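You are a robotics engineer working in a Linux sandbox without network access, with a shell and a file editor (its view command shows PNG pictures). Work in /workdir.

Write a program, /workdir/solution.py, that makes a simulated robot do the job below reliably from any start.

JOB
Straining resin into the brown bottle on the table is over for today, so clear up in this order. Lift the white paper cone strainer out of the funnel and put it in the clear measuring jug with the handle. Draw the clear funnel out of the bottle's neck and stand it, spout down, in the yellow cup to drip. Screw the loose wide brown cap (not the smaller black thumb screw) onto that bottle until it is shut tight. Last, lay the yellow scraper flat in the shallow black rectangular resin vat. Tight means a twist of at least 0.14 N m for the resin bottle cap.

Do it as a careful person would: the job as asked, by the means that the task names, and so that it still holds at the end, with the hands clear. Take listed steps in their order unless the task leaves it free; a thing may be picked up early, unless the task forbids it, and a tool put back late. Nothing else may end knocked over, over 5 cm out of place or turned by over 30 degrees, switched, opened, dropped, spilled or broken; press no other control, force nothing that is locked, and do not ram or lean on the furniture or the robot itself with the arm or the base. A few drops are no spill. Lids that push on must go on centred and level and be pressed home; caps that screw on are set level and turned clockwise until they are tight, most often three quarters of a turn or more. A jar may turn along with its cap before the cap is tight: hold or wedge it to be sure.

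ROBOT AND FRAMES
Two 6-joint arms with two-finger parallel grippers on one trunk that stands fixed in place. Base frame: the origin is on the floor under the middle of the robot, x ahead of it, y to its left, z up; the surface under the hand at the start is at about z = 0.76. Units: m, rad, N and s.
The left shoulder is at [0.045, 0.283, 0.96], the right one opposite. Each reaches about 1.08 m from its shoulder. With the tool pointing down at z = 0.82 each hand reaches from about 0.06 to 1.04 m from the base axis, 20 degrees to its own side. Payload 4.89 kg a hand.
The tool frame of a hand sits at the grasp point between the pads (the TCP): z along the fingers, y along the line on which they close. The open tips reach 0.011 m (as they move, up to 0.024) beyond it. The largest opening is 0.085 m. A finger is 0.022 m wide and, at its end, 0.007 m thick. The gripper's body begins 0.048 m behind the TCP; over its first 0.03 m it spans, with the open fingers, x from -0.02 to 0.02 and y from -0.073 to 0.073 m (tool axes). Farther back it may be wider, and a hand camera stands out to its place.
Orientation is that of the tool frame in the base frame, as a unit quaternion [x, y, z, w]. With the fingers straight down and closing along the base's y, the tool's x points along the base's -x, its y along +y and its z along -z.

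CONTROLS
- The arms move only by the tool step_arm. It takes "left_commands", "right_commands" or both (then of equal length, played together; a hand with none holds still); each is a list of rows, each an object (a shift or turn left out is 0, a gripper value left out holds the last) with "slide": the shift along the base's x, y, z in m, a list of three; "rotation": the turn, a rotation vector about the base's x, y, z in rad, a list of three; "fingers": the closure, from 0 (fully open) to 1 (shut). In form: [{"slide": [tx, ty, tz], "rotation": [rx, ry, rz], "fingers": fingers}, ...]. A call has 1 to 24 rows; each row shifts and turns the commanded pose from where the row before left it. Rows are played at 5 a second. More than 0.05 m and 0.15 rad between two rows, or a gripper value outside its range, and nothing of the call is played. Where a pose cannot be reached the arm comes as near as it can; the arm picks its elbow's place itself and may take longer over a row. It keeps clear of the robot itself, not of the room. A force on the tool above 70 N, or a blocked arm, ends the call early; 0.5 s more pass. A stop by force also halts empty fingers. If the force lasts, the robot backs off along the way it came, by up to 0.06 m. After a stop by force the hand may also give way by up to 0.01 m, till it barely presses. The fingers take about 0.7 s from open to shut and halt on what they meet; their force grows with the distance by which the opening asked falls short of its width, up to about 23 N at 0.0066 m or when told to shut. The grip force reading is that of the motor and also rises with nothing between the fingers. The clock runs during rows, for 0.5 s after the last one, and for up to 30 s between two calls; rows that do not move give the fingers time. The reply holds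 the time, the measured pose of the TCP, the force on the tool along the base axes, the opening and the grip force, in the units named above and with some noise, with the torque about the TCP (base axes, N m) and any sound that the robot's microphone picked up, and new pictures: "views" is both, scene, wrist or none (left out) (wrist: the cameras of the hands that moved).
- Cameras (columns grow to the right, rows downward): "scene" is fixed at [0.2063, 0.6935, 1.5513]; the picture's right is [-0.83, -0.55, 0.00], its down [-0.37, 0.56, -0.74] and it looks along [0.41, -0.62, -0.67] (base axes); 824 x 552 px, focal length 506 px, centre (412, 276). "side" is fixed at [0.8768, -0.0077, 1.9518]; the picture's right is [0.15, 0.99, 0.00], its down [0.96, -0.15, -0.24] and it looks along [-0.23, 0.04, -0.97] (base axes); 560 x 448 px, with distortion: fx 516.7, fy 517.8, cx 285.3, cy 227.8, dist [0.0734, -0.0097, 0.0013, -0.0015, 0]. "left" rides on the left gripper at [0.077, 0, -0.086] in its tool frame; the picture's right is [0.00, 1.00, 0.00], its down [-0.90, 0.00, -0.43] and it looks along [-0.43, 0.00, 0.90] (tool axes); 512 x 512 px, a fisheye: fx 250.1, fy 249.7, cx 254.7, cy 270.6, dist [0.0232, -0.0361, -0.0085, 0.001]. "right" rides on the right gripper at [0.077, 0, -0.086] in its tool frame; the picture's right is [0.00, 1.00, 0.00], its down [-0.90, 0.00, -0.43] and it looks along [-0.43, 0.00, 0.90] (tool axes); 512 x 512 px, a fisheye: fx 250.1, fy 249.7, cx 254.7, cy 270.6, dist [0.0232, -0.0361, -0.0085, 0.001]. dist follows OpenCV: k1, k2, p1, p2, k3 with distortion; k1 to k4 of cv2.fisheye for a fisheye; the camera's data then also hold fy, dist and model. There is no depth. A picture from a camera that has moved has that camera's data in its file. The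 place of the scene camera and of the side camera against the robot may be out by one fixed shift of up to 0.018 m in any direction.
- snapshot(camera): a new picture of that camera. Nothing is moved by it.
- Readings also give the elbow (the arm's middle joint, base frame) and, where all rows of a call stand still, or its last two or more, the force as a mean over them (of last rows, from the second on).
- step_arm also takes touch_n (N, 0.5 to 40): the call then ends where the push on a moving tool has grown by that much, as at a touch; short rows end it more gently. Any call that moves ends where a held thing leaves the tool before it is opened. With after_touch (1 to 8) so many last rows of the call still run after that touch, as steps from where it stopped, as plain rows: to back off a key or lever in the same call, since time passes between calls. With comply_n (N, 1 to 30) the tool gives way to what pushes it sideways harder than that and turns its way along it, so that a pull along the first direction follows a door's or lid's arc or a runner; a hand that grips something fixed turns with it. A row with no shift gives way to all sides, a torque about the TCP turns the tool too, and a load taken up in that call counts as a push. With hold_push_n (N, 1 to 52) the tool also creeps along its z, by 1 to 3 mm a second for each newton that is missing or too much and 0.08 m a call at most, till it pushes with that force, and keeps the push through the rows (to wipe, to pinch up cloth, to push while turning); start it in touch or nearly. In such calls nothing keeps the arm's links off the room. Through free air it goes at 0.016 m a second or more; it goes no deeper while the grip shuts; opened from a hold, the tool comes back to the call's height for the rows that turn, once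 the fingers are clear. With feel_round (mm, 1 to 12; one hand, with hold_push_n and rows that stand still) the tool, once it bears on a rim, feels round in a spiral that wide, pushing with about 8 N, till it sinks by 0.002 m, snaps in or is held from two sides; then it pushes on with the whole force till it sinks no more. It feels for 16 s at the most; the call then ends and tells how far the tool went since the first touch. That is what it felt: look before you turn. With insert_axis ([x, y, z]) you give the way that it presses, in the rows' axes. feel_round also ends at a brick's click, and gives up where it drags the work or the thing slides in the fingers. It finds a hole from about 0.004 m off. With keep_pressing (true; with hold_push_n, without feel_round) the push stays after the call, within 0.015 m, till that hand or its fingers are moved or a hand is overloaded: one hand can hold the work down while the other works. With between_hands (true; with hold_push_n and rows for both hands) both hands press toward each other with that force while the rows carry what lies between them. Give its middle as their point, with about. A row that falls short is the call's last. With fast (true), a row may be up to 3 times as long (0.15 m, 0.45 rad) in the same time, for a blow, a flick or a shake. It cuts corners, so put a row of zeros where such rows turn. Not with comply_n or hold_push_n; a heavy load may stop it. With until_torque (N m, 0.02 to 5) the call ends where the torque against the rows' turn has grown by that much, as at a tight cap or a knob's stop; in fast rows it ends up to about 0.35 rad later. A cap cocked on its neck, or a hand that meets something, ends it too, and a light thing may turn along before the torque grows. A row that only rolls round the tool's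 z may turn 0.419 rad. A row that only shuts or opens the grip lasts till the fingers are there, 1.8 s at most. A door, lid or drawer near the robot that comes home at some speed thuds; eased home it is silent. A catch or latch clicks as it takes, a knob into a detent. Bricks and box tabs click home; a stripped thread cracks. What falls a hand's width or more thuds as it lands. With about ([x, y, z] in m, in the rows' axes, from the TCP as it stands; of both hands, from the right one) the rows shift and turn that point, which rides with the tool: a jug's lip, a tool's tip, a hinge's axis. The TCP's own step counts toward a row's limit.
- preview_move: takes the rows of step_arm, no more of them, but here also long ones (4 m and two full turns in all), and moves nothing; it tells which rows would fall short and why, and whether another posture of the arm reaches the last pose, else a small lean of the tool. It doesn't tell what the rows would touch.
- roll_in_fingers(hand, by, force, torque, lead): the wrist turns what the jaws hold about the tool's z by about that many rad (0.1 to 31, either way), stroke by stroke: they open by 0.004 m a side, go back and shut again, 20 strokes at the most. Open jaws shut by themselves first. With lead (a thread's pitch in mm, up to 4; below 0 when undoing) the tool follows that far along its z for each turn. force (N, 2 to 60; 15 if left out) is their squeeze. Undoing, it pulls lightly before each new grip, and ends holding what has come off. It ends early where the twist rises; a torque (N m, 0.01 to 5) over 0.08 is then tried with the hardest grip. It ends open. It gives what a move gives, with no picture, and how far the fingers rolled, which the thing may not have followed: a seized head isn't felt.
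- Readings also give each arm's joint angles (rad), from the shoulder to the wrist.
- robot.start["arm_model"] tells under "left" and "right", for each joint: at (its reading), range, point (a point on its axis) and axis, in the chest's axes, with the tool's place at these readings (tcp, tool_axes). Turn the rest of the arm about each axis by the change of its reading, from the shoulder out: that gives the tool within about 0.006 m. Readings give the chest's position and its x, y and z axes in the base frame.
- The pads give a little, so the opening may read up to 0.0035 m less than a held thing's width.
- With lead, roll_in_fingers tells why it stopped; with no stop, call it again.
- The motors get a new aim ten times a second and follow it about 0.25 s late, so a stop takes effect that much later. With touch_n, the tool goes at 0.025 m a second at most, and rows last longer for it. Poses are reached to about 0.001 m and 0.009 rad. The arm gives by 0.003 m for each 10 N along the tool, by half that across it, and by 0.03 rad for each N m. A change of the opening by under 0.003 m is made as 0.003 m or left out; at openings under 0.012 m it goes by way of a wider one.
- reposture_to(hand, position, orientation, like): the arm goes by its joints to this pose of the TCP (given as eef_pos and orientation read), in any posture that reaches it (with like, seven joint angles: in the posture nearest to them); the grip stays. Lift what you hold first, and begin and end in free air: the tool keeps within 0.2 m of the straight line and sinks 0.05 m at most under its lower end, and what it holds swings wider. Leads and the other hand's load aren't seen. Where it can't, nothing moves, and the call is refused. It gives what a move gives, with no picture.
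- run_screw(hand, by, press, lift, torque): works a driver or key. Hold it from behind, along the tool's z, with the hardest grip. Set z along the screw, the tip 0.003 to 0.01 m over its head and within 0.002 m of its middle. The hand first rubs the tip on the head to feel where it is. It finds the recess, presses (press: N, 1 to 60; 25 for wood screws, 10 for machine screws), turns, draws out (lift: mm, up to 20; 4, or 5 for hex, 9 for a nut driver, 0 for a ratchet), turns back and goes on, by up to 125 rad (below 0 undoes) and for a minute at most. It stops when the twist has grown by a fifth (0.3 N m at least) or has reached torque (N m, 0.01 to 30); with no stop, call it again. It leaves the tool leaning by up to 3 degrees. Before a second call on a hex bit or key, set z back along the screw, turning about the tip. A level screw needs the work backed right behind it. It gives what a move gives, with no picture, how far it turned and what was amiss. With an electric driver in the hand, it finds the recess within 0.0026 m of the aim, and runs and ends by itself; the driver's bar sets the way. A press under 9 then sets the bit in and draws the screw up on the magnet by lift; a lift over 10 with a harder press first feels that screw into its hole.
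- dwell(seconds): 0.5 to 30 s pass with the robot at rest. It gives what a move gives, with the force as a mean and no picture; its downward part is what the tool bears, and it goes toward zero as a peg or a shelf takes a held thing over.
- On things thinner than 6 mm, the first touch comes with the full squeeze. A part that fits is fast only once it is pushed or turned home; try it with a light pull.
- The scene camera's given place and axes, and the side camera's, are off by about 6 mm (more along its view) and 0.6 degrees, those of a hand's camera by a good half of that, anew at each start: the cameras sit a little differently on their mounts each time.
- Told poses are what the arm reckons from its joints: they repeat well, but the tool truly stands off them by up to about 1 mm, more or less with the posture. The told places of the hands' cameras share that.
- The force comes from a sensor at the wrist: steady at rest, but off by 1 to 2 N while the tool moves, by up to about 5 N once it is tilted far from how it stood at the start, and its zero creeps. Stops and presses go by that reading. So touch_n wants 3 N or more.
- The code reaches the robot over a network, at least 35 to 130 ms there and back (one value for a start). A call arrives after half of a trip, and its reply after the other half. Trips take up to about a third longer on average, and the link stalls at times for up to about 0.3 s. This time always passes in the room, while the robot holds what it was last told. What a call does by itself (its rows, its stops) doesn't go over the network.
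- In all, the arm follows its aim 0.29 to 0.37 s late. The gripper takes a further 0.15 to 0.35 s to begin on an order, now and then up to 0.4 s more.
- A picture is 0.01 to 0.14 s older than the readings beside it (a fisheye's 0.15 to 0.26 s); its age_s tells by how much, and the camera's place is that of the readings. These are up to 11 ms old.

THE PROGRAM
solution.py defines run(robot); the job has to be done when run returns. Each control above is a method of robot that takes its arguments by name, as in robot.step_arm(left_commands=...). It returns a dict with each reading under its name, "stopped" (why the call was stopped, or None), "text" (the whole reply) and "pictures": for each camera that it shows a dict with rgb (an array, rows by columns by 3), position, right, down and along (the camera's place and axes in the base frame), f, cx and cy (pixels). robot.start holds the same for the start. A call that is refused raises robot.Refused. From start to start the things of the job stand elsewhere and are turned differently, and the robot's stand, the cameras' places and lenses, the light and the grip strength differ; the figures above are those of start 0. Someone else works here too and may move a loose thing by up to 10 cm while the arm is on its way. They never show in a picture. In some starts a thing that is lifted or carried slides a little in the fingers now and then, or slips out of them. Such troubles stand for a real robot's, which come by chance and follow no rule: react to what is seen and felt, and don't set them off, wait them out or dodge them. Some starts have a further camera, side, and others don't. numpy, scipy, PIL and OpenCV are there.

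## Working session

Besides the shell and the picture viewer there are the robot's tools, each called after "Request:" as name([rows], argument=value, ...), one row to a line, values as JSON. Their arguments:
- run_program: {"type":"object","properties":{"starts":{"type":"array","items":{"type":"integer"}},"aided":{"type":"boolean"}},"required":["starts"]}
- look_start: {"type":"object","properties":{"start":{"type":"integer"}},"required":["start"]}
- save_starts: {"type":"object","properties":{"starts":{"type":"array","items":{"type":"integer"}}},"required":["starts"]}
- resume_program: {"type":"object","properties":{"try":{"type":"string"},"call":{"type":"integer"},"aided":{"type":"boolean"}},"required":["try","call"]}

Start 0 reads:
time: 0.0
left_eef_pos: [0.5093, 0.2346, 1.2096]
left_orientation: [0.0, 1.0, 0.0, 0.0]
left_force: [0.0, 0.0, 0.0]
left_moment: [0.0, 0.0, 0.0]
left_width: 0.085
left_finger_force: 0.0
left_joint angles: [0.112, -0.045, 0.0, 1.443, 1.398, 1.571, 0.112]
left_elbow: [0.0402, 0.4151, 1.3851]
right_eef_pos: [0.5735, -0.2651, 1.1875]
right_orientation: [0.001, 1.0, 0.0, 0.0]
right_force: [0.0, 0.0, 0.0]
right_moment: [0.0, 0.0, 0.0]
right_width: 0.085
right_finger_force: 0.1
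right_joint angles: [0.04, 0.072, 0.0, 1.382, 1.454, 1.571, 0.042]
right_elbow: [0.09, -0.412, 1.3841]
chest position: [-0.0, -0.0, 0.96]
chest axes: [[1.0, -0.0002, 0.0], [0.0002, 1.0, 0.0], [0.0, 0.0, 1.0]]
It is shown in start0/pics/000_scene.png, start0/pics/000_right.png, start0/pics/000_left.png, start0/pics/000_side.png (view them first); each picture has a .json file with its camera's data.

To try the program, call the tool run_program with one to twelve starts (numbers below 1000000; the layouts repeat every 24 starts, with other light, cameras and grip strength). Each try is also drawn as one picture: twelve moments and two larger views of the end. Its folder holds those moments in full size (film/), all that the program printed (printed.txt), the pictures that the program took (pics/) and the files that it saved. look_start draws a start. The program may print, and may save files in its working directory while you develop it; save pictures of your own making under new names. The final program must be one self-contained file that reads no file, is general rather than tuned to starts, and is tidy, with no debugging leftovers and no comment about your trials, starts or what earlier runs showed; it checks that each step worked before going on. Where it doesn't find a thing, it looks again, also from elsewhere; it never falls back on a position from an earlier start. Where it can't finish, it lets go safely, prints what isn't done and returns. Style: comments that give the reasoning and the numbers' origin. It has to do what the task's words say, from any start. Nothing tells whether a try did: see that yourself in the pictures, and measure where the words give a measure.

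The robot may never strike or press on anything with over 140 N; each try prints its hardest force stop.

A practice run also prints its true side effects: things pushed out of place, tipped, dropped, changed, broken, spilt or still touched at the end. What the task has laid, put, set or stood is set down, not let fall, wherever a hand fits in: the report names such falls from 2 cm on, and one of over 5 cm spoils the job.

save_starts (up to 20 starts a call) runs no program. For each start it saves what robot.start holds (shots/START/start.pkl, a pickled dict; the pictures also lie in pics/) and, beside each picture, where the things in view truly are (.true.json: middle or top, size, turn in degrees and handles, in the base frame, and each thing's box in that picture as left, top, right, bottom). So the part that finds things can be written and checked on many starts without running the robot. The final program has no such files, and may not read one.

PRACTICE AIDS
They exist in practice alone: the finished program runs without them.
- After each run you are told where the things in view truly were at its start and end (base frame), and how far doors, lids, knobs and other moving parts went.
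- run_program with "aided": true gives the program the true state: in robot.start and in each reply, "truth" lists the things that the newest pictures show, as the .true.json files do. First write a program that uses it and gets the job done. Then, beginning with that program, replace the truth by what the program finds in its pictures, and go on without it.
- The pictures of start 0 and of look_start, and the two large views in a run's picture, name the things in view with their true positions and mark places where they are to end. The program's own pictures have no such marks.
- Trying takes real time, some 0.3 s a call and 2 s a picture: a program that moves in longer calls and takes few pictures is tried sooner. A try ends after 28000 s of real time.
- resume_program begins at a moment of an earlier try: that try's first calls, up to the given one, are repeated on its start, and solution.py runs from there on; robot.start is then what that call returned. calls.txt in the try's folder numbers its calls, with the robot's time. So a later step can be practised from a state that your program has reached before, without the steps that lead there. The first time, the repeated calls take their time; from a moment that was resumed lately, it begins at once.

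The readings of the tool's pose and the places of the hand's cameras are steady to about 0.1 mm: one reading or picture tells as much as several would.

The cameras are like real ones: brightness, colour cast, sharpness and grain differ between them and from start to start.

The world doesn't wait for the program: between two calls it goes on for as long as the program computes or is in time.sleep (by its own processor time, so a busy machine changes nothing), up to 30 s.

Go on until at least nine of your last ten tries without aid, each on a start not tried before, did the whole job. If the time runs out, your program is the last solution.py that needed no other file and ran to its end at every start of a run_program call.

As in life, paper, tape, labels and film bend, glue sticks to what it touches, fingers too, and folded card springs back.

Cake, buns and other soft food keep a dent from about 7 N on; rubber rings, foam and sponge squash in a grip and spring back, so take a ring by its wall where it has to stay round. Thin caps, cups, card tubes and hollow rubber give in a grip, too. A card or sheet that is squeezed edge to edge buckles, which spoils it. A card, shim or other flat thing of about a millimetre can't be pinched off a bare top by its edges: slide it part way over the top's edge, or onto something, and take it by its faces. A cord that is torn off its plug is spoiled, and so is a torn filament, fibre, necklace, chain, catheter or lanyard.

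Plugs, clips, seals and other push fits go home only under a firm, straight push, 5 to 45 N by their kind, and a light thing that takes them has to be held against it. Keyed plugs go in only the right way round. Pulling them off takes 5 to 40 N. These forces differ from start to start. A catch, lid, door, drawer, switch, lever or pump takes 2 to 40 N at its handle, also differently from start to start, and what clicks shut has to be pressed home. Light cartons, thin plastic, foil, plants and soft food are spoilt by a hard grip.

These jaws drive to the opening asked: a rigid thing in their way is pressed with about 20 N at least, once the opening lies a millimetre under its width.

```bash
cd /workdir; ls -laR . | head -50; cat start0/pics/*.json; nproc; free -g; python3 -c "import cv2, scipy, numpy; print(cv2.__version__, scipy.__version__, numpy.__version__)"; python3 --version; pip list 2>/dev/null
```

```text
.:
total 16
drwxr-xr-x  4 agent agent 4096 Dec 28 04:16 .
drwxr-xr-x 22 root  root  4096 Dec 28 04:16 ..
drwxr-xr-x  2 agent agent 4096 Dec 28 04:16 pics
drwxr-xr-x  3 agent agent 4096 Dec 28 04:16 start0

./pics:
total 8
drwxr-xr-x 2 agent agent 4096 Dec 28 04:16 .
drwxr-xr-x 4 agent agent 4096 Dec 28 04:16 ..

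./start0:
total 12
drwxr-xr-x 3 agent agent 4096 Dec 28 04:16 .
drwxr-xr-x 4 agent agent 4096 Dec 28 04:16 ..
drwxr-xr-x 2 agent agent 4096 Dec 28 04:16 pics

./start0/pics:
total 1704
drwxr-xr-x 2 agent agent   4096 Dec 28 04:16 .
drwxr-xr-x 3 agent agent   4096 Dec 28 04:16 ..
-rw-r--r-- 1 agent agent    270 Jan  1  1970 000_left.json
-rw-r--r-- 1 agent agent 362853 Jan  1  1970 000_left.png
-rw-r--r-- 1 agent agent    270 Jan  1  1970 000_right.json
-rw-r--r-- 1 agent agent 398578 Jan  1  1970 000_right.png
-rw-r--r-- 1 agent agent    197 Jan  1  1970 000_scene.json
-rw-r--r-- 1 agent agent 609718 Jan  1  1970 000_scene.png
-rw-r--r-- 1 agent agent    277 Jan  1  1970 000_side.json
-rw-r--r-- 1 agent agent 341097 Jan  1  1970 000_side.png
{"position": [0.4331, 0.2338, 1.2958], "right": [0.0003, 1.0, 0.0014], "down": [0.9028, -0.001, 0.4301], "along": [0.4301, 0.0012, -0.9028], "f": 250.1, "cx": 254.7, "cy": 270.6, "fy": 249.7, "dist": [0.0232, -0.0361, -0.0085, 0.001], "model": "fisheye", "age_s": 0.201}{"position": [0.4964, -0.265, 1.274], "right": [0.0009, 1.0, 0.0012], "down": [0.9028, -0.0014, 0.4299], "along": [0.4299, 0.0007, -0.9028], "f": 250.1, "cx": 254.7, "cy": 270.6, "fy": 249.7, "dist": [0.0232, -0.0361, -0.0085, 0.001], "model": "fisheye", "age_s": 0.185}{"position": [0.2063, 0.6935, 1.5513], "right": [-0.8333, -0.5529, 0.0], "down": [-0.37, 0.5576, -0.7431], "along": [0.4109, -0.6192, -0.6691], "f": 505.5, "cx": 412.0, "cy": 276.0, "age_s": 0.123}{"position": [0.8768, -0.0077, 1.9518], "right": [0.1497, 0.9887, 0.0], "down": [0.9605, -0.1454, -0.2372], "along": [-0.2345, 0.0355, -0.9715], "f": 516.7, "cx": 285.3, "cy": 227.8, "fy": 517.8, "dist": [0.0734, -0.0097, 0.0013, -0.0015, 0], "model": "radial", "age_s": 0.093}2
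               total        used        free      shared  buff/cache   available
Mem:               3           0           3           0           0           3
Swap:              0           0           0
4.12.0 1.16.1 2.3.5
Python 3.13.15
```

View /workdir/start0/pics/000_scene.png

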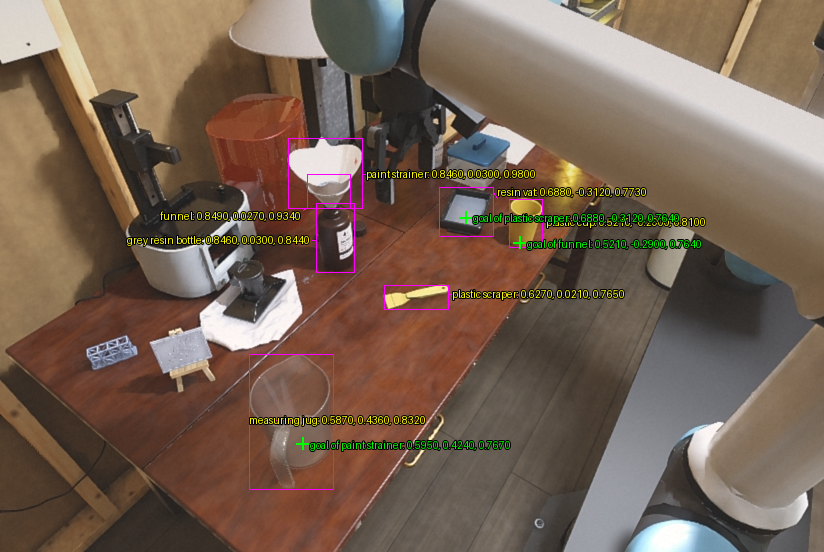

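View /workdir/start0/pics/000_right.png

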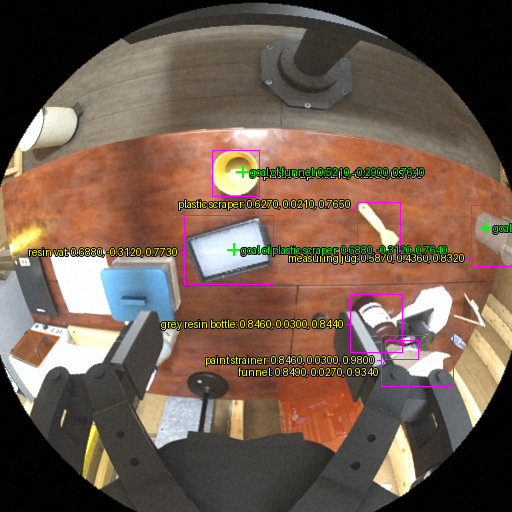

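View /workdir/start0/pics/000_left.png

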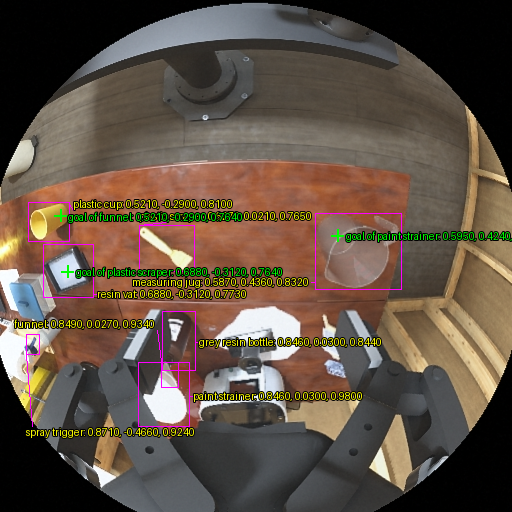

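View /workdir/start0/pics/000_side.png

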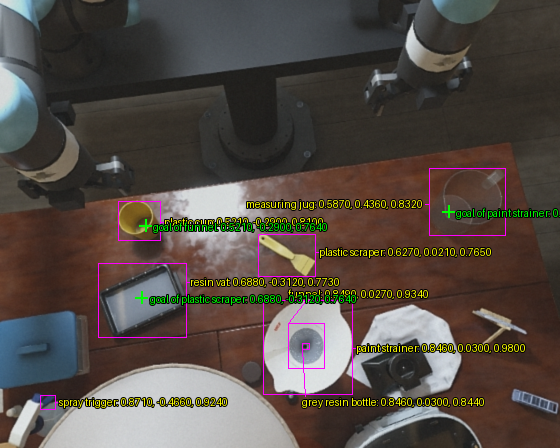

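Request:
save_starts(starts=[0,1,2,3,4,5,6,7,8,9,10,11,12,13,14,15,16,17,18,19])

```text
shots/0: start.pkl, pics/000_scene.true.json, pics/000_right.true.json, pics/000_left.true.json, pics/000_side.true.json
shots/1: start.pkl, pics/000_scene.true.json, pics/000_right.true.json, pics/000_left.true.json, pics/000_side.true.json
shots/2: start.pkl, pics/000_scene.true.json, pics/000_right.true.json, pics/000_left.true.json, pics/000_side.true.json
shots/3: start.pkl, pics/000_scene.true.json, pics/000_right.true.json, pics/000_left.true.json, pics/000_side.true.json
shots/4: start.pkl, pics/000_scene.true.json, pics/000_right.true.json, pics/000_left.true.json, pics/000_side.true.json
shots/5: start.pkl, pics/000_scene.true.json, pics/000_right.true.json, pics/000_left.true.json, pics/000_side.true.json
shots/6: start.pkl, pics/000_scene.true.json, pics/000_right.true.json, pics/000_left.true.json, pics/000_side.true.json
shots/7: start.pkl, pics/000_scene.true.json, pics/000_right.true.json, pics/000_left.true.json, pics/000_side.true.json
shots/8: start.pkl, pics/000_scene.true.json, pics/000_right.true.json, pics/000_left.true.json, pics/000_side.true.json
shots/9: start.pkl, pics/000_scene.true.json, pics/000_right.true.json, pics/000_left.true.json, pics/000_side.true.json
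shots/10: start.pkl, pics/000_scene.true.json, pics/000_right.true.json, pics/000_left.true.json, pics/000_side.true.json
shots/11: start.pkl, pics/000_scene.true.json, pics/000_right.true.json, pics/000_left.true.json, pics/000_side.true.json
shots/12: start.pkl, pics/000_scene.true.json, pics/000_right.true.json, pics/000_left.true.json, pics/000_side.true.json
shots/13: start.pkl, pics/000_scene.true.json, pics/000_right.true.json, pics/000_left.true.json, pics/000_side.true.json
shots/14: start.pkl, pics/000_scene.true.json, pics/000_right.true.json, pics/000_left.true.json, pics/000_side.true.json
shots/15: start.pkl, pics/000_scene.true.json, pics/000_right.true.json, pics/000_left.true.json, pics/000_side.true.json
shots/16: start.pkl, pics/000_scene.true.json, pics/000_right.true.json, pics/000_left.true.json, pics/000_side.true.json
shots/17: start.pkl, pics/000_scene.true.json, pics/000_right.true.json, pics/000_left.true.json, pics/000_side.true.json
shots/18: start.pkl, pics/000_scene.true.json, pics/000_right.true.json, pics/000_left.true.json, pics/000_side.true.json
shots/19: start.pkl, pics/000_scene.true.json, pics/000_right.true.json, pics/000_left.true.json, pics/000_side.true.json
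```

Request:
save_starts(starts=[20,21,22,23,24,25,26,27,28,29,30,31,32,33,34,35,36,37,38,39])

```text
shots/20: start.pkl, pics/000_scene.true.json, pics/000_right.true.json, pics/000_left.true.json, pics/000_side.true.json
shots/21: start.pkl, pics/000_scene.true.json, pics/000_right.true.json, pics/000_left.true.json, pics/000_side.true.json
shots/22: start.pkl, pics/000_scene.true.json, pics/000_right.true.json, pics/000_left.true.json, pics/000_side.true.json
shots/23: start.pkl, pics/000_scene.true.json, pics/000_right.true.json, pics/000_left.true.json, pics/000_side.true.json
shots/24: start.pkl, pics/000_scene.true.json, pics/000_right.true.json, pics/000_left.true.json, pics/000_side.true.json
shots/25: start.pkl, pics/000_scene.true.json, pics/000_right.true.json, pics/000_left.true.json, pics/000_side.true.json
shots/26: start.pkl, pics/000_scene.true.json, pics/000_right.true.json, pics/000_left.true.json, pics/000_side.true.json
shots/27: start.pkl, pics/000_scene.true.json, pics/000_right.true.json, pics/000_left.true.json, pics/000_side.true.json
shots/28: start.pkl, pics/000_scene.true.json, pics/000_right.true.json, pics/000_left.true.json, pics/000_side.true.json
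shots/29: start.pkl, pics/000_scene.true.json, pics/000_right.true.json, pics/000_left.true.json, pics/000_side.true.json
shots/30: start.pkl, pics/000_scene.true.json, pics/000_right.true.json, pics/000_left.true.json, pics/000_side.true.json
shots/31: start.pkl, pics/000_scene.true.json, pics/000_right.true.json, pics/000_left.true.json, pics/000_side.true.json
shots/32: start.pkl, pics/000_scene.true.json, pics/000_right.true.json, pics/000_left.true.json, pics/000_side.true.json
shots/33: start.pkl, pics/000_scene.true.json, pics/000_right.true.json, pics/000_left.true.json, pics/000_side.true.json
shots/34: start.pkl, pics/000_scene.true.json, pics/000_right.true.json, pics/000_left.true.json, pics/000_side.true.json
shots/35: start.pkl, pics/000_scene.true.json, pics/000_right.true.json, pics/000_left.true.json, pics/000_side.true.json
shots/36: start.pkl, pics/000_scene.true.json, pics/000_right.true.json, pics/000_left.true.json, pics/000_side.true.json
shots/37: start.pkl, pics/000_scene.true.json, pics/000_right.true.json, pics/000_left.true.json, pics/000_side.true.json
shots/38: start.pkl, pics/000_scene.true.json, pics/000_right.true.json, pics/000_left.true.json, pics/000_side.true.json
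shots/39: start.pkl, pics/000_scene.true.json, pics/000_right.true.json, pics/000_left.true.json, pics/000_side.true.json
```

```bash
cd /workdir; ls shots/0 shots/0/pics; cat shots/0/pics/000_scene.true.json; echo; cat shots/0/pics/000_right.true.json; python3 -c "
import pickle
s=pickle.load(open('shots/0/start.pkl','rb'))
for k,v in s.items():
    if k=='pictures':
        for c,p in v.items(): print(c,{a:(b if a!='rgb' else b.shape) for a,b in p.items()})
    else: print(k,':',v)
"
```

```text
shots/0:
pics
start.pkl

shots/0/pics:
000_left.json
000_left.png
000_left.true.json
000_right.json
000_right.png
000_right.true.json
000_scene.json
000_scene.png
000_scene.true.json
000_side.json
000_side.png
000_side.true.json
{"time_s": 0.0, "things": [{"name": "paint strainer", "centre": [0.846, 0.03, 0.98], "size": [0.184, 0.146, 0.122], "yaw": -44.0, "tilt": 0, "foot_top_z": [0.919, 1.041], "box": [288, 138, 362, 208]}, {"name": "measuring jug", "centre": [0.587, 0.436, 0.832], "size": [0.173, 0.12, 0.145], "yaw": 121.0, "tilt": 0, "foot_top_z": [0.76, 0.905], "handles": [[0.545, 0.505, 0.84]], "box": [249, 354, 333, 489]}, {"name": "funnel", "centre": [0.849, 0.027, 0.934], "size": [0.097, 0.088, 0.086], "yaw": -44.0, "tilt": 0, "foot_top_z": [0.891, 0.977], "box": [307, 174, 350, 208]}, {"name": "plastic beaker", "top": [0.521, -0.29, 0.764], "size": [0.039, 0.039], "yaw": -41.0}, {"name": "grey resin bottle", "centre": [0.846, 0.03, 0.844], "size": [0.075, 0.075, 0.168], "yaw": -86.0, "tilt": 0, "foot_top_z": [0.76, 0.928], "box": [316, 203, 354, 272]}, {"name": "plastic scraper", "centre": [0.627, 0.021, 0.765], "size": [0.142, 0.042, 0.01], "yaw": -131.0, "tilt": 0, "foot_top_z": [0.76, 0.77], "box": [384, 285, 448, 309]}, {"name": "vat", "top": [0.688, -0.312, 0.764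], "size": [0.15, 0.094], "yaw": 106.0}, {"name": "plastic cup", "centre": [0.521, -0.29, 0.81], "size": [0.074, 0.072, 0.1], "yaw": -41.0, "tilt": 0, "foot_top_z": [0.76, 0.86], "box": [509, 199, 542, 247]}, {"name": "resin vat", "centre": [0.688, -0.312, 0.773], "size": [0.181, 0.11, 0.027], "yaw": 106.0, "tilt": 0, "foot_top_z": [0.76, 0.787], "box": [439, 187, 493, 236]}, {"name": "spray trigger", "centre": [0.871, -0.466, 0.924], "handles": [[0.868, -0.464, 0.911]], "moves": "turns", "axis": [-0.5, -0.87, 0.0], "pivot": [0.879, -0.47, 0.945], "now": -0.0, "shut_open": [0.0, 26.0]}]}
{"time_s": 0.0, "things": [{"name": "paint strainer", "centre": [0.846, 0.03, 0.98], "size": [0.184, 0.146, 0.122], "yaw": -44.0, "tilt": 0, "foot_top_z": [0.919, 1.041], "box": [381, 335, 453, 386]}, {"name": "measuring jug", "centre": [0.587, 0.436, 0.832], "size": [0.173, 0.12, 0.145], "yaw": 121.0, "tilt": 0, "foot_top_z": [0.76, 0.905], "handles": [[0.545, 0.505, 0.84]], "box": [471, 205, 524, 266]}, {"name": "funnel", "centre": [0.849, 0.027, 0.934], "size": [0.097, 0.088, 0.086], "yaw": -44.0, "tilt": 0, "foot_top_z": [0.891, 0.977], "box": [385, 340, 418, 359]}, {"name": "plastic beaker", "top": [0.521, -0.29, 0.764], "size": [0.039, 0.039], "yaw": -41.0}, {"name": "grey resin bottle", "centre": [0.846, 0.03, 0.844], "size": [0.075, 0.075, 0.168], "yaw": -86.0, "tilt": 0, "foot_top_z": [0.76, 0.928], "box": [350, 294, 402, 352]}, {"name": "plastic scraper", "centre": [0.627, 0.021, 0.765], "size": [0.142, 0.042, 0.01], "yaw": -131.0, "tilt": 0, "foot_top_z": [0.76, 0.77], "box": [357, 202, 400, 252]}, {"name": "vat", "top": [0.688, -0.312, 0.764], "size": [0.15, 0.094], "yaw": 106.0}, {"name": "plastic cup", "centre": [0.521, -0.29, 0.81], "size": [0.074, 0.072, 0.1], "yaw": -41.0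, "tilt": 0, "foot_top_z": [0.76, 0.86], "box": [212, 150, 259, 196]}, {"name": "resin vat", "centre": [0.688, -0.312, 0.773], "size": [0.181, 0.11, 0.027], "yaw": 106.0, "tilt": 0, "foot_top_z": [0.76, 0.787], "box": [184, 215, 273, 284]}, {"name": "spray trigger", "centre": [0.871, -0.466, 0.924], "handles": [[0.868, -0.464, 0.911]], "moves": "turns", "axis": [-0.5, -0.87, 0.0], "pivot": [0.879, -0.47, 0.945], "now": -0.0, "shut_open": [0.0, 26.0]}]}stopped : None
text : time: 0.0
left_eef_pos: [0.5093, 0.2346, 1.2096]
left_orientation: [0.0, 1.0, 0.0, 0.0]
left_force: [0.0, 0.0, 0.0]
left_moment: [0.0, 0.0, 0.0]
left_width: 0.085
left_finger_force: 0.0
left_joint angles: [0.112, -0.045, 0.0, 1.443, 1.398, 1.571, 0.112]
left_elbow: [0.0402, 0.4151, 1.3851]
right_eef_pos: [0.5735, -0.2651, 1.1875]
right_orientation: [0.001, 1.0, 0.0, 0.0]
right_force: [0.0, 0.0, 0.0]
right_moment: [0.0, 0.0, 0.0]
right_width: 0.085
right_finger_force: 0.1
right_joint angles: [0.04, 0.072, 0.0, 1.382, 1.454, 1.571, 0.042]
right_elbow: [0.09, -0.412, 1.3841]
chest position: [-0.0, -0.0, 0.96]
chest axes: [[1.0, -0.0002, 0.0], [0.0002, 1.0, 0.0], [0.0, 0.0, 1.0]]
time : 0.0
left_eef_pos : [0.5093, 0.2346, 1.2096]
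left_orientation : [0.0, 1.0, 0.0, 0.0]
left_force : [0.0, 0.0, 0.0]
left_moment : [0.0, 0.0, 0.0]
left_width : 0.085
left_finger_force : 0.0
left_joint angles : [0.112, -0.045, 0.0, 1.443, 1.398, 1.571, 0.112]
left_elbow : [0.0402, 0.4151, 1.3851]
right_eef_pos : [0.5735, -0.2651, 1.1875]
right_orientation : [0.001, 1.0, 0.0, 0.0]
right_force : [0.0, 0.0, 0.0]
right_moment : [0.0, 0.0, 0.0]
right_width : 0.085
right_finger_force : 0.1
right_joint angles : [0.04, 0.072, 0.0, 1.382, 1.454, 1.571, 0.042]
right_elbow : [0.09, -0.412, 1.3841]
chest position : [-0.0, -0.0, 0.96]
chest axes : [[1.0, -0.0002, 0.0], [0.0002, 1.0, 0.0], [0.0, 0.0, 1.0]]
scene {'position': array([0.2063, 0.6935, 1.5513]), 'right': array([-0.8333, -0.5529,  0.    ]), 'down': array([-0.37  ,  0.5576, -0.7431]), 'along': array([ 0.4109, -0.6192, -0.6691]), 'f': 505.5, 'cx': 412.0, 'cy': 276.0, 'age_s': 0.123, 'rgb': (552, 824, 3)}
right {'position': array([ 0.4964, -0.265 ,  1.274 ]), 'right': array([9.0e-04, 1.0e+00, 1.2e-03]), 'down': array([ 0.9028, -0.0014,  0.4299]), 'along': array([ 4.299e-01,  7.000e-04, -9.028e-01]), 'f': 250.1, 'cx': 254.7, 'cy': 270.6, 'fy': 249.7, 'dist': array([ 0.0232, -0.0361, -0.0085,  0.001 ]), 'model': 'fisheye', 'age_s': 0.185, 'rgb': (512, 512, 3)}
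left {'position': array([0.4331, 0.2338, 1.2958]), 'right': array([3.0e-04, 1.0e+00, 1.4e-03]), 'down': array([ 0.9028, -0.001 ,  0.4301]), 'along': array([ 0.4301,  0.0012, -0.9028]), 'f': 250.1, 'cx': 254.7, 'cy': 270.6, 'fy': 249.7, 'dist': array([ 0.0232, -0.0361, -0.0085,  0.001 ]), 'model': 'fisheye', 'age_s': 0.201, 'rgb': (512, 512, 3)}
side {'position': array([ 0.8768, -0.0077,  1.9518]), 'right': array([0.1497, 0.9887, 0.    ]), 'down': array([ 0.9605, -0.1454, -0.2372]), 'along': array([-0.2345,  0.0355, -0.9715]), 'f': 516.7, 'cx': 285.3, 'cy': 227.8, 'fy': 517.8, 'dist': array([ 0.0734, -0.0097,  0.0013, -0.0015,  0.    ]), 'model': 'radial', 'age_s': 0.093, 'rgb': (448, 560, 3)}
arm_model : {'left': {'at': [0.11222, -0.04503, 0.0, 1.44391, 1.39888, 1.57097, 0.11205], 'range': [[-2.96706, 2.96706], [-1.65806, 1.95477], [0.0, 0.0], [0.03491, 2.86234], [-1.15192, 4.76475], [-2.96706, 2.96706], [-3.05433, 3.05433]], 'point': [[0.06, 0.42, 0.0], [0.0446, 0.2829, 0.0], [0.0446, 0.2829, 0.0], [0.0402, 0.4152, 0.4246], [0.424, 0.3719, 0.4916], [0.4098, 0.2457, 0.4916], [0.5091, 0.2346, 0.3916]], 'axis': [[0.0, 0.0, -1.0], [0.112, 0.9937, 0.0], [0.0, 0.0, 0.0], [0.112, 0.9937, 0.0], [-0.112, -0.9937, 0.0], [0.9937, -0.112, 0.0], [0.0, -0.0002, 1.0]], 'slides': [False, False, False, False, False, False, False], 'tcp': [0.5091, 0.2346, 0.2496], 'tool_axes': [[-1.0, 0.0001, 0.0], [0.0001, 1.0, 0.0002], [0.0, 0.0002, -1.0]]}, 'right': {'at': [0.04049, 0.07156, 0.0, 1.38265, 1.45368, 1.5708, 0.04119], 'range': [[-2.96706, 2.96706], [-1.65806, 1.95477], [0.0, 0.0], [0.03491, 2.86234], [-1.15192, 4.76475], [-2.96706, 2.96706], [-3.05433, 3.05433]], 'point': [[0.06, -0.42, 0.0], [0.0544, -0.2821, 0.0], [0.0544, -0.2821, 0.0], [0.0901, -0.4118, 0.4239], [0.4791, -0.396, 0.4695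], [0.474, -0.2691, 0.4695], [0.5738, -0.265, 0.3694]], 'axis': [[0.0, 0.0, 1.0], [-0.0405, 0.9992, 0.0], [0.0, 0.0, 0.0], [-0.0405, 0.9992, 0.0], [0.0405, -0.9992, 0.0], [-0.9992, -0.0405, 0.0005], [-0.0005, 0.0, -1.0]], 'slides': [False, False, False, False, False, False, False], 'tcp': [0.5738, -0.265, 0.2274], 'tool_axes': [[-1.0, 0.0007, 0.0005], [0.0007, 1.0, 0.0], [-0.0005, 0.0, -1.0]]}}
```

```bash
cd /workdir; mkdir -p dev out; cat > dev/mont.py <<'EOF'
import sys, cv2, numpy as np
def mont(ims, cols, labels=None, scale=1.0):
    ims=[cv2.resize(i,None,fx=scale,fy=scale,interpolation=cv2.INTER_AREA if scale<1 else cv2.INTER_CUBIC) for i in ims]
    h=max(i.shape[0] for i in ims); w=max(i.shape[1] for i in ims)
    rows=(len(ims)+cols-1)//cols
    M=np.zeros((rows*h,cols*w,3),np.uint8)
    for k,i in enumerate(ims):
        if i.ndim==2: i=cv2.cvtColor(i,cv2.COLOR_GRAY2BGR)
        r,c=divmod(k,cols); M[r*h:r*h+i.shape[0],c*w:c*w+i.shape[1]]=i
        if labels: cv2.putText(M,str(labels[k]),(c*w+4,r*h+16),0,0.55,(0,255,0),2)
    return M
if __name__=='__main__':
    out,cols,scale=sys.argv[1],int(sys.argv[2]),float(sys.argv[3])
    fs=sys.argv[4:]
    cv2.imwrite(out,mont([cv2.imread(f) for f in fs],cols,[f.replace('/pics','').replace('shots/','').replace('tries/','')[-28:-4] for f in fs],scale))
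EOF
python3 dev/mont.py out/m1.png 3 0.75 $(for i in 0 1 2 3 4 5 6 7 8 9 10 11; do echo shots/$i/pics/000_scene.png; done)
python3 dev/mont.py out/m2.png 3 0.75 $(for i in 12 13 14 15 16 17 18 19 20 21 22 23; do echo shots/$i/pics/000_scene.png; done)
python3 - <<'EOF'
import json,glob,pickle
names={}
for i in range(40):
    T={}
    for f in glob.glob(f'shots/{i}/pics/*.true.json'):
        for t in json.load(open(f))['things']: T[t['name']]=t
    s=pickle.load(open(f'shots/{i}/start.pkl','rb'))
    def g(n):
        t=T.get(n)
        return '-' if t is None else f"{t['centre'][0]:.2f},{t['centre'][1]:+.2f} {t['yaw']:+4.0f}"
    print(i,' | '.join(g(n) for n in ['grey resin bottle','paint strainer','funnel','measuring jug','plastic cup','resin vat','plastic scraper']), T['grey resin bottle']['foot_top_z'], s['pictures']['scene']['position'].round(2))
    for n in T: names.setdefault(n,[]).append(i)
for n in names: print(n,len(names[n]))
EOF
```

```text
0 0.85,+0.03  -86 | 0.85,+0.03  -44 | 0.85,+0.03  -44 | 0.59,+0.44 +121 | 0.52,-0.29  -41 | 0.69,-0.31 +106 | 0.63,+0.02 -131 [0.76, 0.928] [0.21 0.69 1.55]
1 0.74,+0.12  -92 | 0.74,+0.12  -51 | 0.74,+0.11  -51 | 0.51,+0.16  -89 | 0.50,-0.07  -57 | - | 0.80,-0.07  -63 [0.76, 0.928] [0.93 0.47 1.61]
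2 0.66,+0.12 -123 | 0.66,+0.12  -81 | 0.66,+0.12  -81 | 0.46,+0.24  -96 | 0.62,-0.03  +77 | 0.56,-0.23  -75 | 0.72,-0.17 -177 [0.76, 0.928] [0.13 0.39 1.62]
3 0.81,+0.07 +173 | 0.81,+0.07 -145 | 0.81,+0.06 -145 | 0.66,+0.50 -165 | 0.66,+0.07 +150 | - | 0.76,-0.11 +126 [0.76, 0.928] [ 0.62 -0.49  1.8 ]
4 0.73,+0.11 -130 | 0.73,+0.11  -89 | 0.73,+0.10  -89 | 0.63,+0.40  -82 | 0.53,-0.04  -36 | 0.73,-0.28   -1 | 0.85,-0.09 -103 [0.76, 0.928] [0.41 1.14 1.65]
5 0.75,+0.10 +154 | 0.75,+0.10 -164 | 0.75,+0.10 -164 | 0.50,+0.22  -94 | 0.64,+0.10 -160 | - | 0.69,-0.08 -129 [0.76, 0.928] [1.13 0.4  1.53]
6 0.90,+0.06 +164 | 0.90,+0.06 -154 | 0.89,+0.05 -154 | 0.68,+0.13 +165 | 0.56,-0.02  -52 | 0.65,-0.30 +145 | 0.94,-0.21 -156 [0.76, 0.928] [1.18 0.33 1.59]
7 0.86,-0.19  -11 | 0.86,-0.19  +30 | 0.86,-0.19  +30 | 0.68,+0.29   +9 | 0.61,+0.03  +94 | - | 0.78,-0.05 +108 [0.76, 0.928] [ 0.48 -0.61  1.58]
8 0.69,+0.10 -117 | 0.69,+0.10  -75 | 0.69,+0.10  -75 | 0.60,+0.59 -157 | 0.55,+0.11  -98 | - | 0.75,-0.07  -51 [0.76, 0.928] [0.71 1.34 1.77]
9 0.73,+0.05  +41 | 0.73,+0.05  +82 | 0.73,+0.06  +82 | 0.50,+0.46  +22 | 0.53,-0.32  +22 | - | 0.54,+0.02 +128 [0.76, 0.928] [1.02 0.56 1.72]
10 0.85,+0.05 +104 | 0.85,+0.05 +145 | 0.85,+0.05 +145 | 0.56,+0.28  +79 | 0.51,+0.06   -3 | - | 0.75,+0.01  -75 [0.76, 0.928] [ 0.66 -0.56  1.73]
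11 0.84,+0.00 -167 | 0.84,+0.00 -125 | 0.84,-0.00 -125 | 0.58,+0.33  -29 | - | - | 0.70,+0.03  -88 [0.76, 0.928] [ 0.6  -0.53  1.66]
12 0.71,+0.16 +170 | 0.71,+0.16 -148 | 0.70,+0.16 -148 | 0.73,+0.49  +76 | 0.48,-0.06 -122 | - | 0.68,-0.01 +108 [0.76, 0.928] [ 0.82 -0.81  1.61]
13 0.82,+0.11  +16 | 0.82,+0.11  +57 | 0.83,+0.12  +57 | 0.58,+0.40 +117 | - | - | 0.89,-0.25 -142 [0.76, 0.928] [ 0.6  -0.7   1.55]
14 0.64,+0.17  +90 | 0.64,+0.17 +132 | 0.63,+0.17 +132 | 0.52,+0.32  -91 | 0.45,+0.08  -43 | 0.50,-0.22  +94 | 0.66,-0.10  +41 [0.76, 0.928] [ 0.59 -0.7   1.42]
15 0.75,+0.07  -90 | 0.75,+0.07  -48 | 0.75,+0.07  -48 | 0.62,+0.48  +89 | 0.58,-0.15  -51 | - | 0.75,-0.09 -144 [0.76, 0.928] [0.2  1.06 1.81]
16 0.90,+0.02  -83 | 0.90,+0.02  -41 | 0.90,+0.02  -41 | 0.61,+0.22 -145 | - | - | 1.01,-0.30  -39 [0.76, 0.928] [0.32 0.51 1.59]
17 0.73,+0.07 +125 | 0.73,+0.07 +167 | 0.73,+0.07 +167 | 0.64,+0.43  +55 | - | - | 0.74,-0.19  -71 [0.76, 0.928] [ 0.65 -0.65  1.78]
18 0.84,+0.05 -147 | 0.84,+0.05 -106 | 0.84,+0.04 -106 | 0.52,+0.50  -80 | 0.47,-0.14 +139 | - | 0.74,-0.01  -88 [0.76, 0.928] [0.93 0.77 1.76]
19 0.77,-0.12  -29 | 0.77,-0.12  +12 | 0.78,-0.12  +12 | 0.59,+0.53  +94 | 0.50,-0.26  -13 | - | 0.60,+0.13 +163 [0.76, 0.928] [ 0.49 -0.67  2.09]
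20 0.70,+0.10   +7 | 0.70,+0.10  +49 | 0.70,+0.10  +49 | 0.67,+0.42   +9 | - | - | 0.80,-0.02  +79 [0.76, 0.928] [1.05 0.62 1.67]
21 0.71,-0.07  +99 | 0.71,-0.07 +141 | 0.71,-0.07 +141 | 0.70,+0.25  +99 | - | 0.68,-0.41   +4 | 0.92,-0.35  -89 [0.76, 0.928] [ 0.88 -0.62  1.73]
22 0.76,+0.06  +14 | 0.76,+0.06  +56 | 0.76,+0.07  +56 | 0.48,+0.23 +179 | 0.46,-0.05  +95 | - | 0.65,-0.09  -54 [0.76, 0.928] [1.01 0.24 1.7 ]
23 0.78,+0.08  -62 | 0.78,+0.08  -20 | 0.79,+0.08  -20 | 0.53,+0.45  -19 | 0.56,+0.15 -153 | - | 0.79,-0.11   -7 [0.76, 0.928] [-0.01 -1.19  1.96]
24 0.85,+0.03  -85 | 0.85,+0.03  -44 | 0.85,+0.03  -44 | 0.59,+0.44 +121 | - | - | 0.63,+0.02 -130 [0.76, 0.928] [0.17 1.06 1.7 ]
25 0.74,+0.12  -93 | 0.74,+0.12  -51 | 0.74,+0.11  -51 | 0.51,+0.16  -89 | 0.50,-0.07  -57 | - | 0.80,-0.07  -63 [0.76, 0.928] [0.91 0.47 1.63]
26 0.66,+0.12 -123 | 0.66,+0.12  -81 | 0.66,+0.12  -81 | 0.46,+0.24  -96 | - | - | 0.72,-0.17 -177 [0.76, 0.928] [ 0.   -0.87  1.57]
27 0.81,+0.07 +173 | 0.81,+0.07 -145 | 0.81,+0.06 -145 | 0.66,+0.50 -165 | - | - | 0.76,-0.11 +126 [0.76, 0.928] [ 0.64 -0.62  1.73]
28 0.73,+0.11 -130 | 0.73,+0.11  -89 | 0.73,+0.10  -89 | 0.63,+0.40  -82 | 0.53,-0.04  -36 | - | 0.85,-0.09 -103 [0.76, 0.928] [0.61 0.67 1.71]
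29 0.75,+0.10 +154 | 0.75,+0.10 -164 | 0.75,+0.10 -164 | 0.50,+0.22  -94 | - | - | 0.69,-0.08 -129 [0.76, 0.928] [1.07 0.32 1.64]
30 0.90,+0.06 +164 | 0.90,+0.06 -154 | 0.89,+0.05 -154 | 0.68,+0.13 +165 | 0.56,-0.02  -52 | 0.65,-0.30 +145 | 0.94,-0.21 -156 [0.76, 0.928] [1.18 0.31 1.61]
31 0.86,-0.19  -11 | 0.86,-0.19  +30 | 0.86,-0.19  +30 | 0.68,+0.29   +9 | - | - | 0.78,-0.05 +108 [0.76, 0.928] [ 0.52 -0.5   1.69]
32 0.69,+0.10 -117 | 0.69,+0.10  -75 | 0.69,+0.10  -75 | 0.60,+0.59 -157 | 0.55,+0.11  -98 | - | 0.75,-0.07  -51 [0.76, 0.928] [ 0.59 -0.53  1.81]
33 0.73,+0.05  +41 | 0.73,+0.05  +82 | 0.73,+0.06  +82 | 0.50,+0.46  +22 | - | - | 0.54,+0.02 +128 [0.76, 0.928] [ 0.73 -0.57  1.66]
34 0.85,+0.05 +104 | 0.85,+0.05 +145 | 0.85,+0.05 +145 | 0.56,+0.28  +79 | 0.51,+0.06   -3 | - | 0.75,+0.01  -75 [0.76, 0.928] [0.87 0.56 1.73]
35 0.84,+0.00 -167 | 0.84,+0.00 -125 | 0.84,-0.00 -125 | 0.58,+0.33  -29 | 0.66,-0.12 +135 | - | 0.70,+0.03  -88 [0.76, 0.928] [ 0.73 -0.59  1.62]
36 0.71,+0.16 +170 | 0.71,+0.16 -148 | 0.70,+0.16 -148 | 0.73,+0.49  +76 | 0.48,-0.06 -122 | - | 0.68,-0.01 +108 [0.76, 0.928] [1.17 0.52 1.74]
37 0.82,+0.11  +16 | 0.82,+0.11  +57 | 0.83,+0.12  +57 | 0.58,+0.40 +117 | 0.53,+0.00 +152 | - | 0.89,-0.25 -142 [0.76, 0.928] [ 0.63 -0.52  1.75]
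38 0.64,+0.17  +90 | 0.64,+0.17 +132 | 0.63,+0.17 +132 | 0.52,+0.32  -91 | 0.45,+0.08  -43 | 0.50,-0.22  +94 | 0.66,-0.10  +41 [0.76, 0.928] [ 0.76 -0.53  1.6 ]
39 0.75,+0.07  -90 | 0.75,+0.07  -48 | 0.75,+0.07  -48 | 0.62,+0.48  +89 | 0.58,-0.15  -51 | - | 0.75,-0.09 -144 [0.76, 0.928] [0.29 0.84 1.54]
paint strainer 40
measuring jug 40
funnel 40
plastic beaker 38
grey resin bottle 40
plastic scraper 40
vat 40
plastic cup 28
resin vat 8
spray trigger 3
printed plaque 2
small easel 1
wash tub lid 2
```

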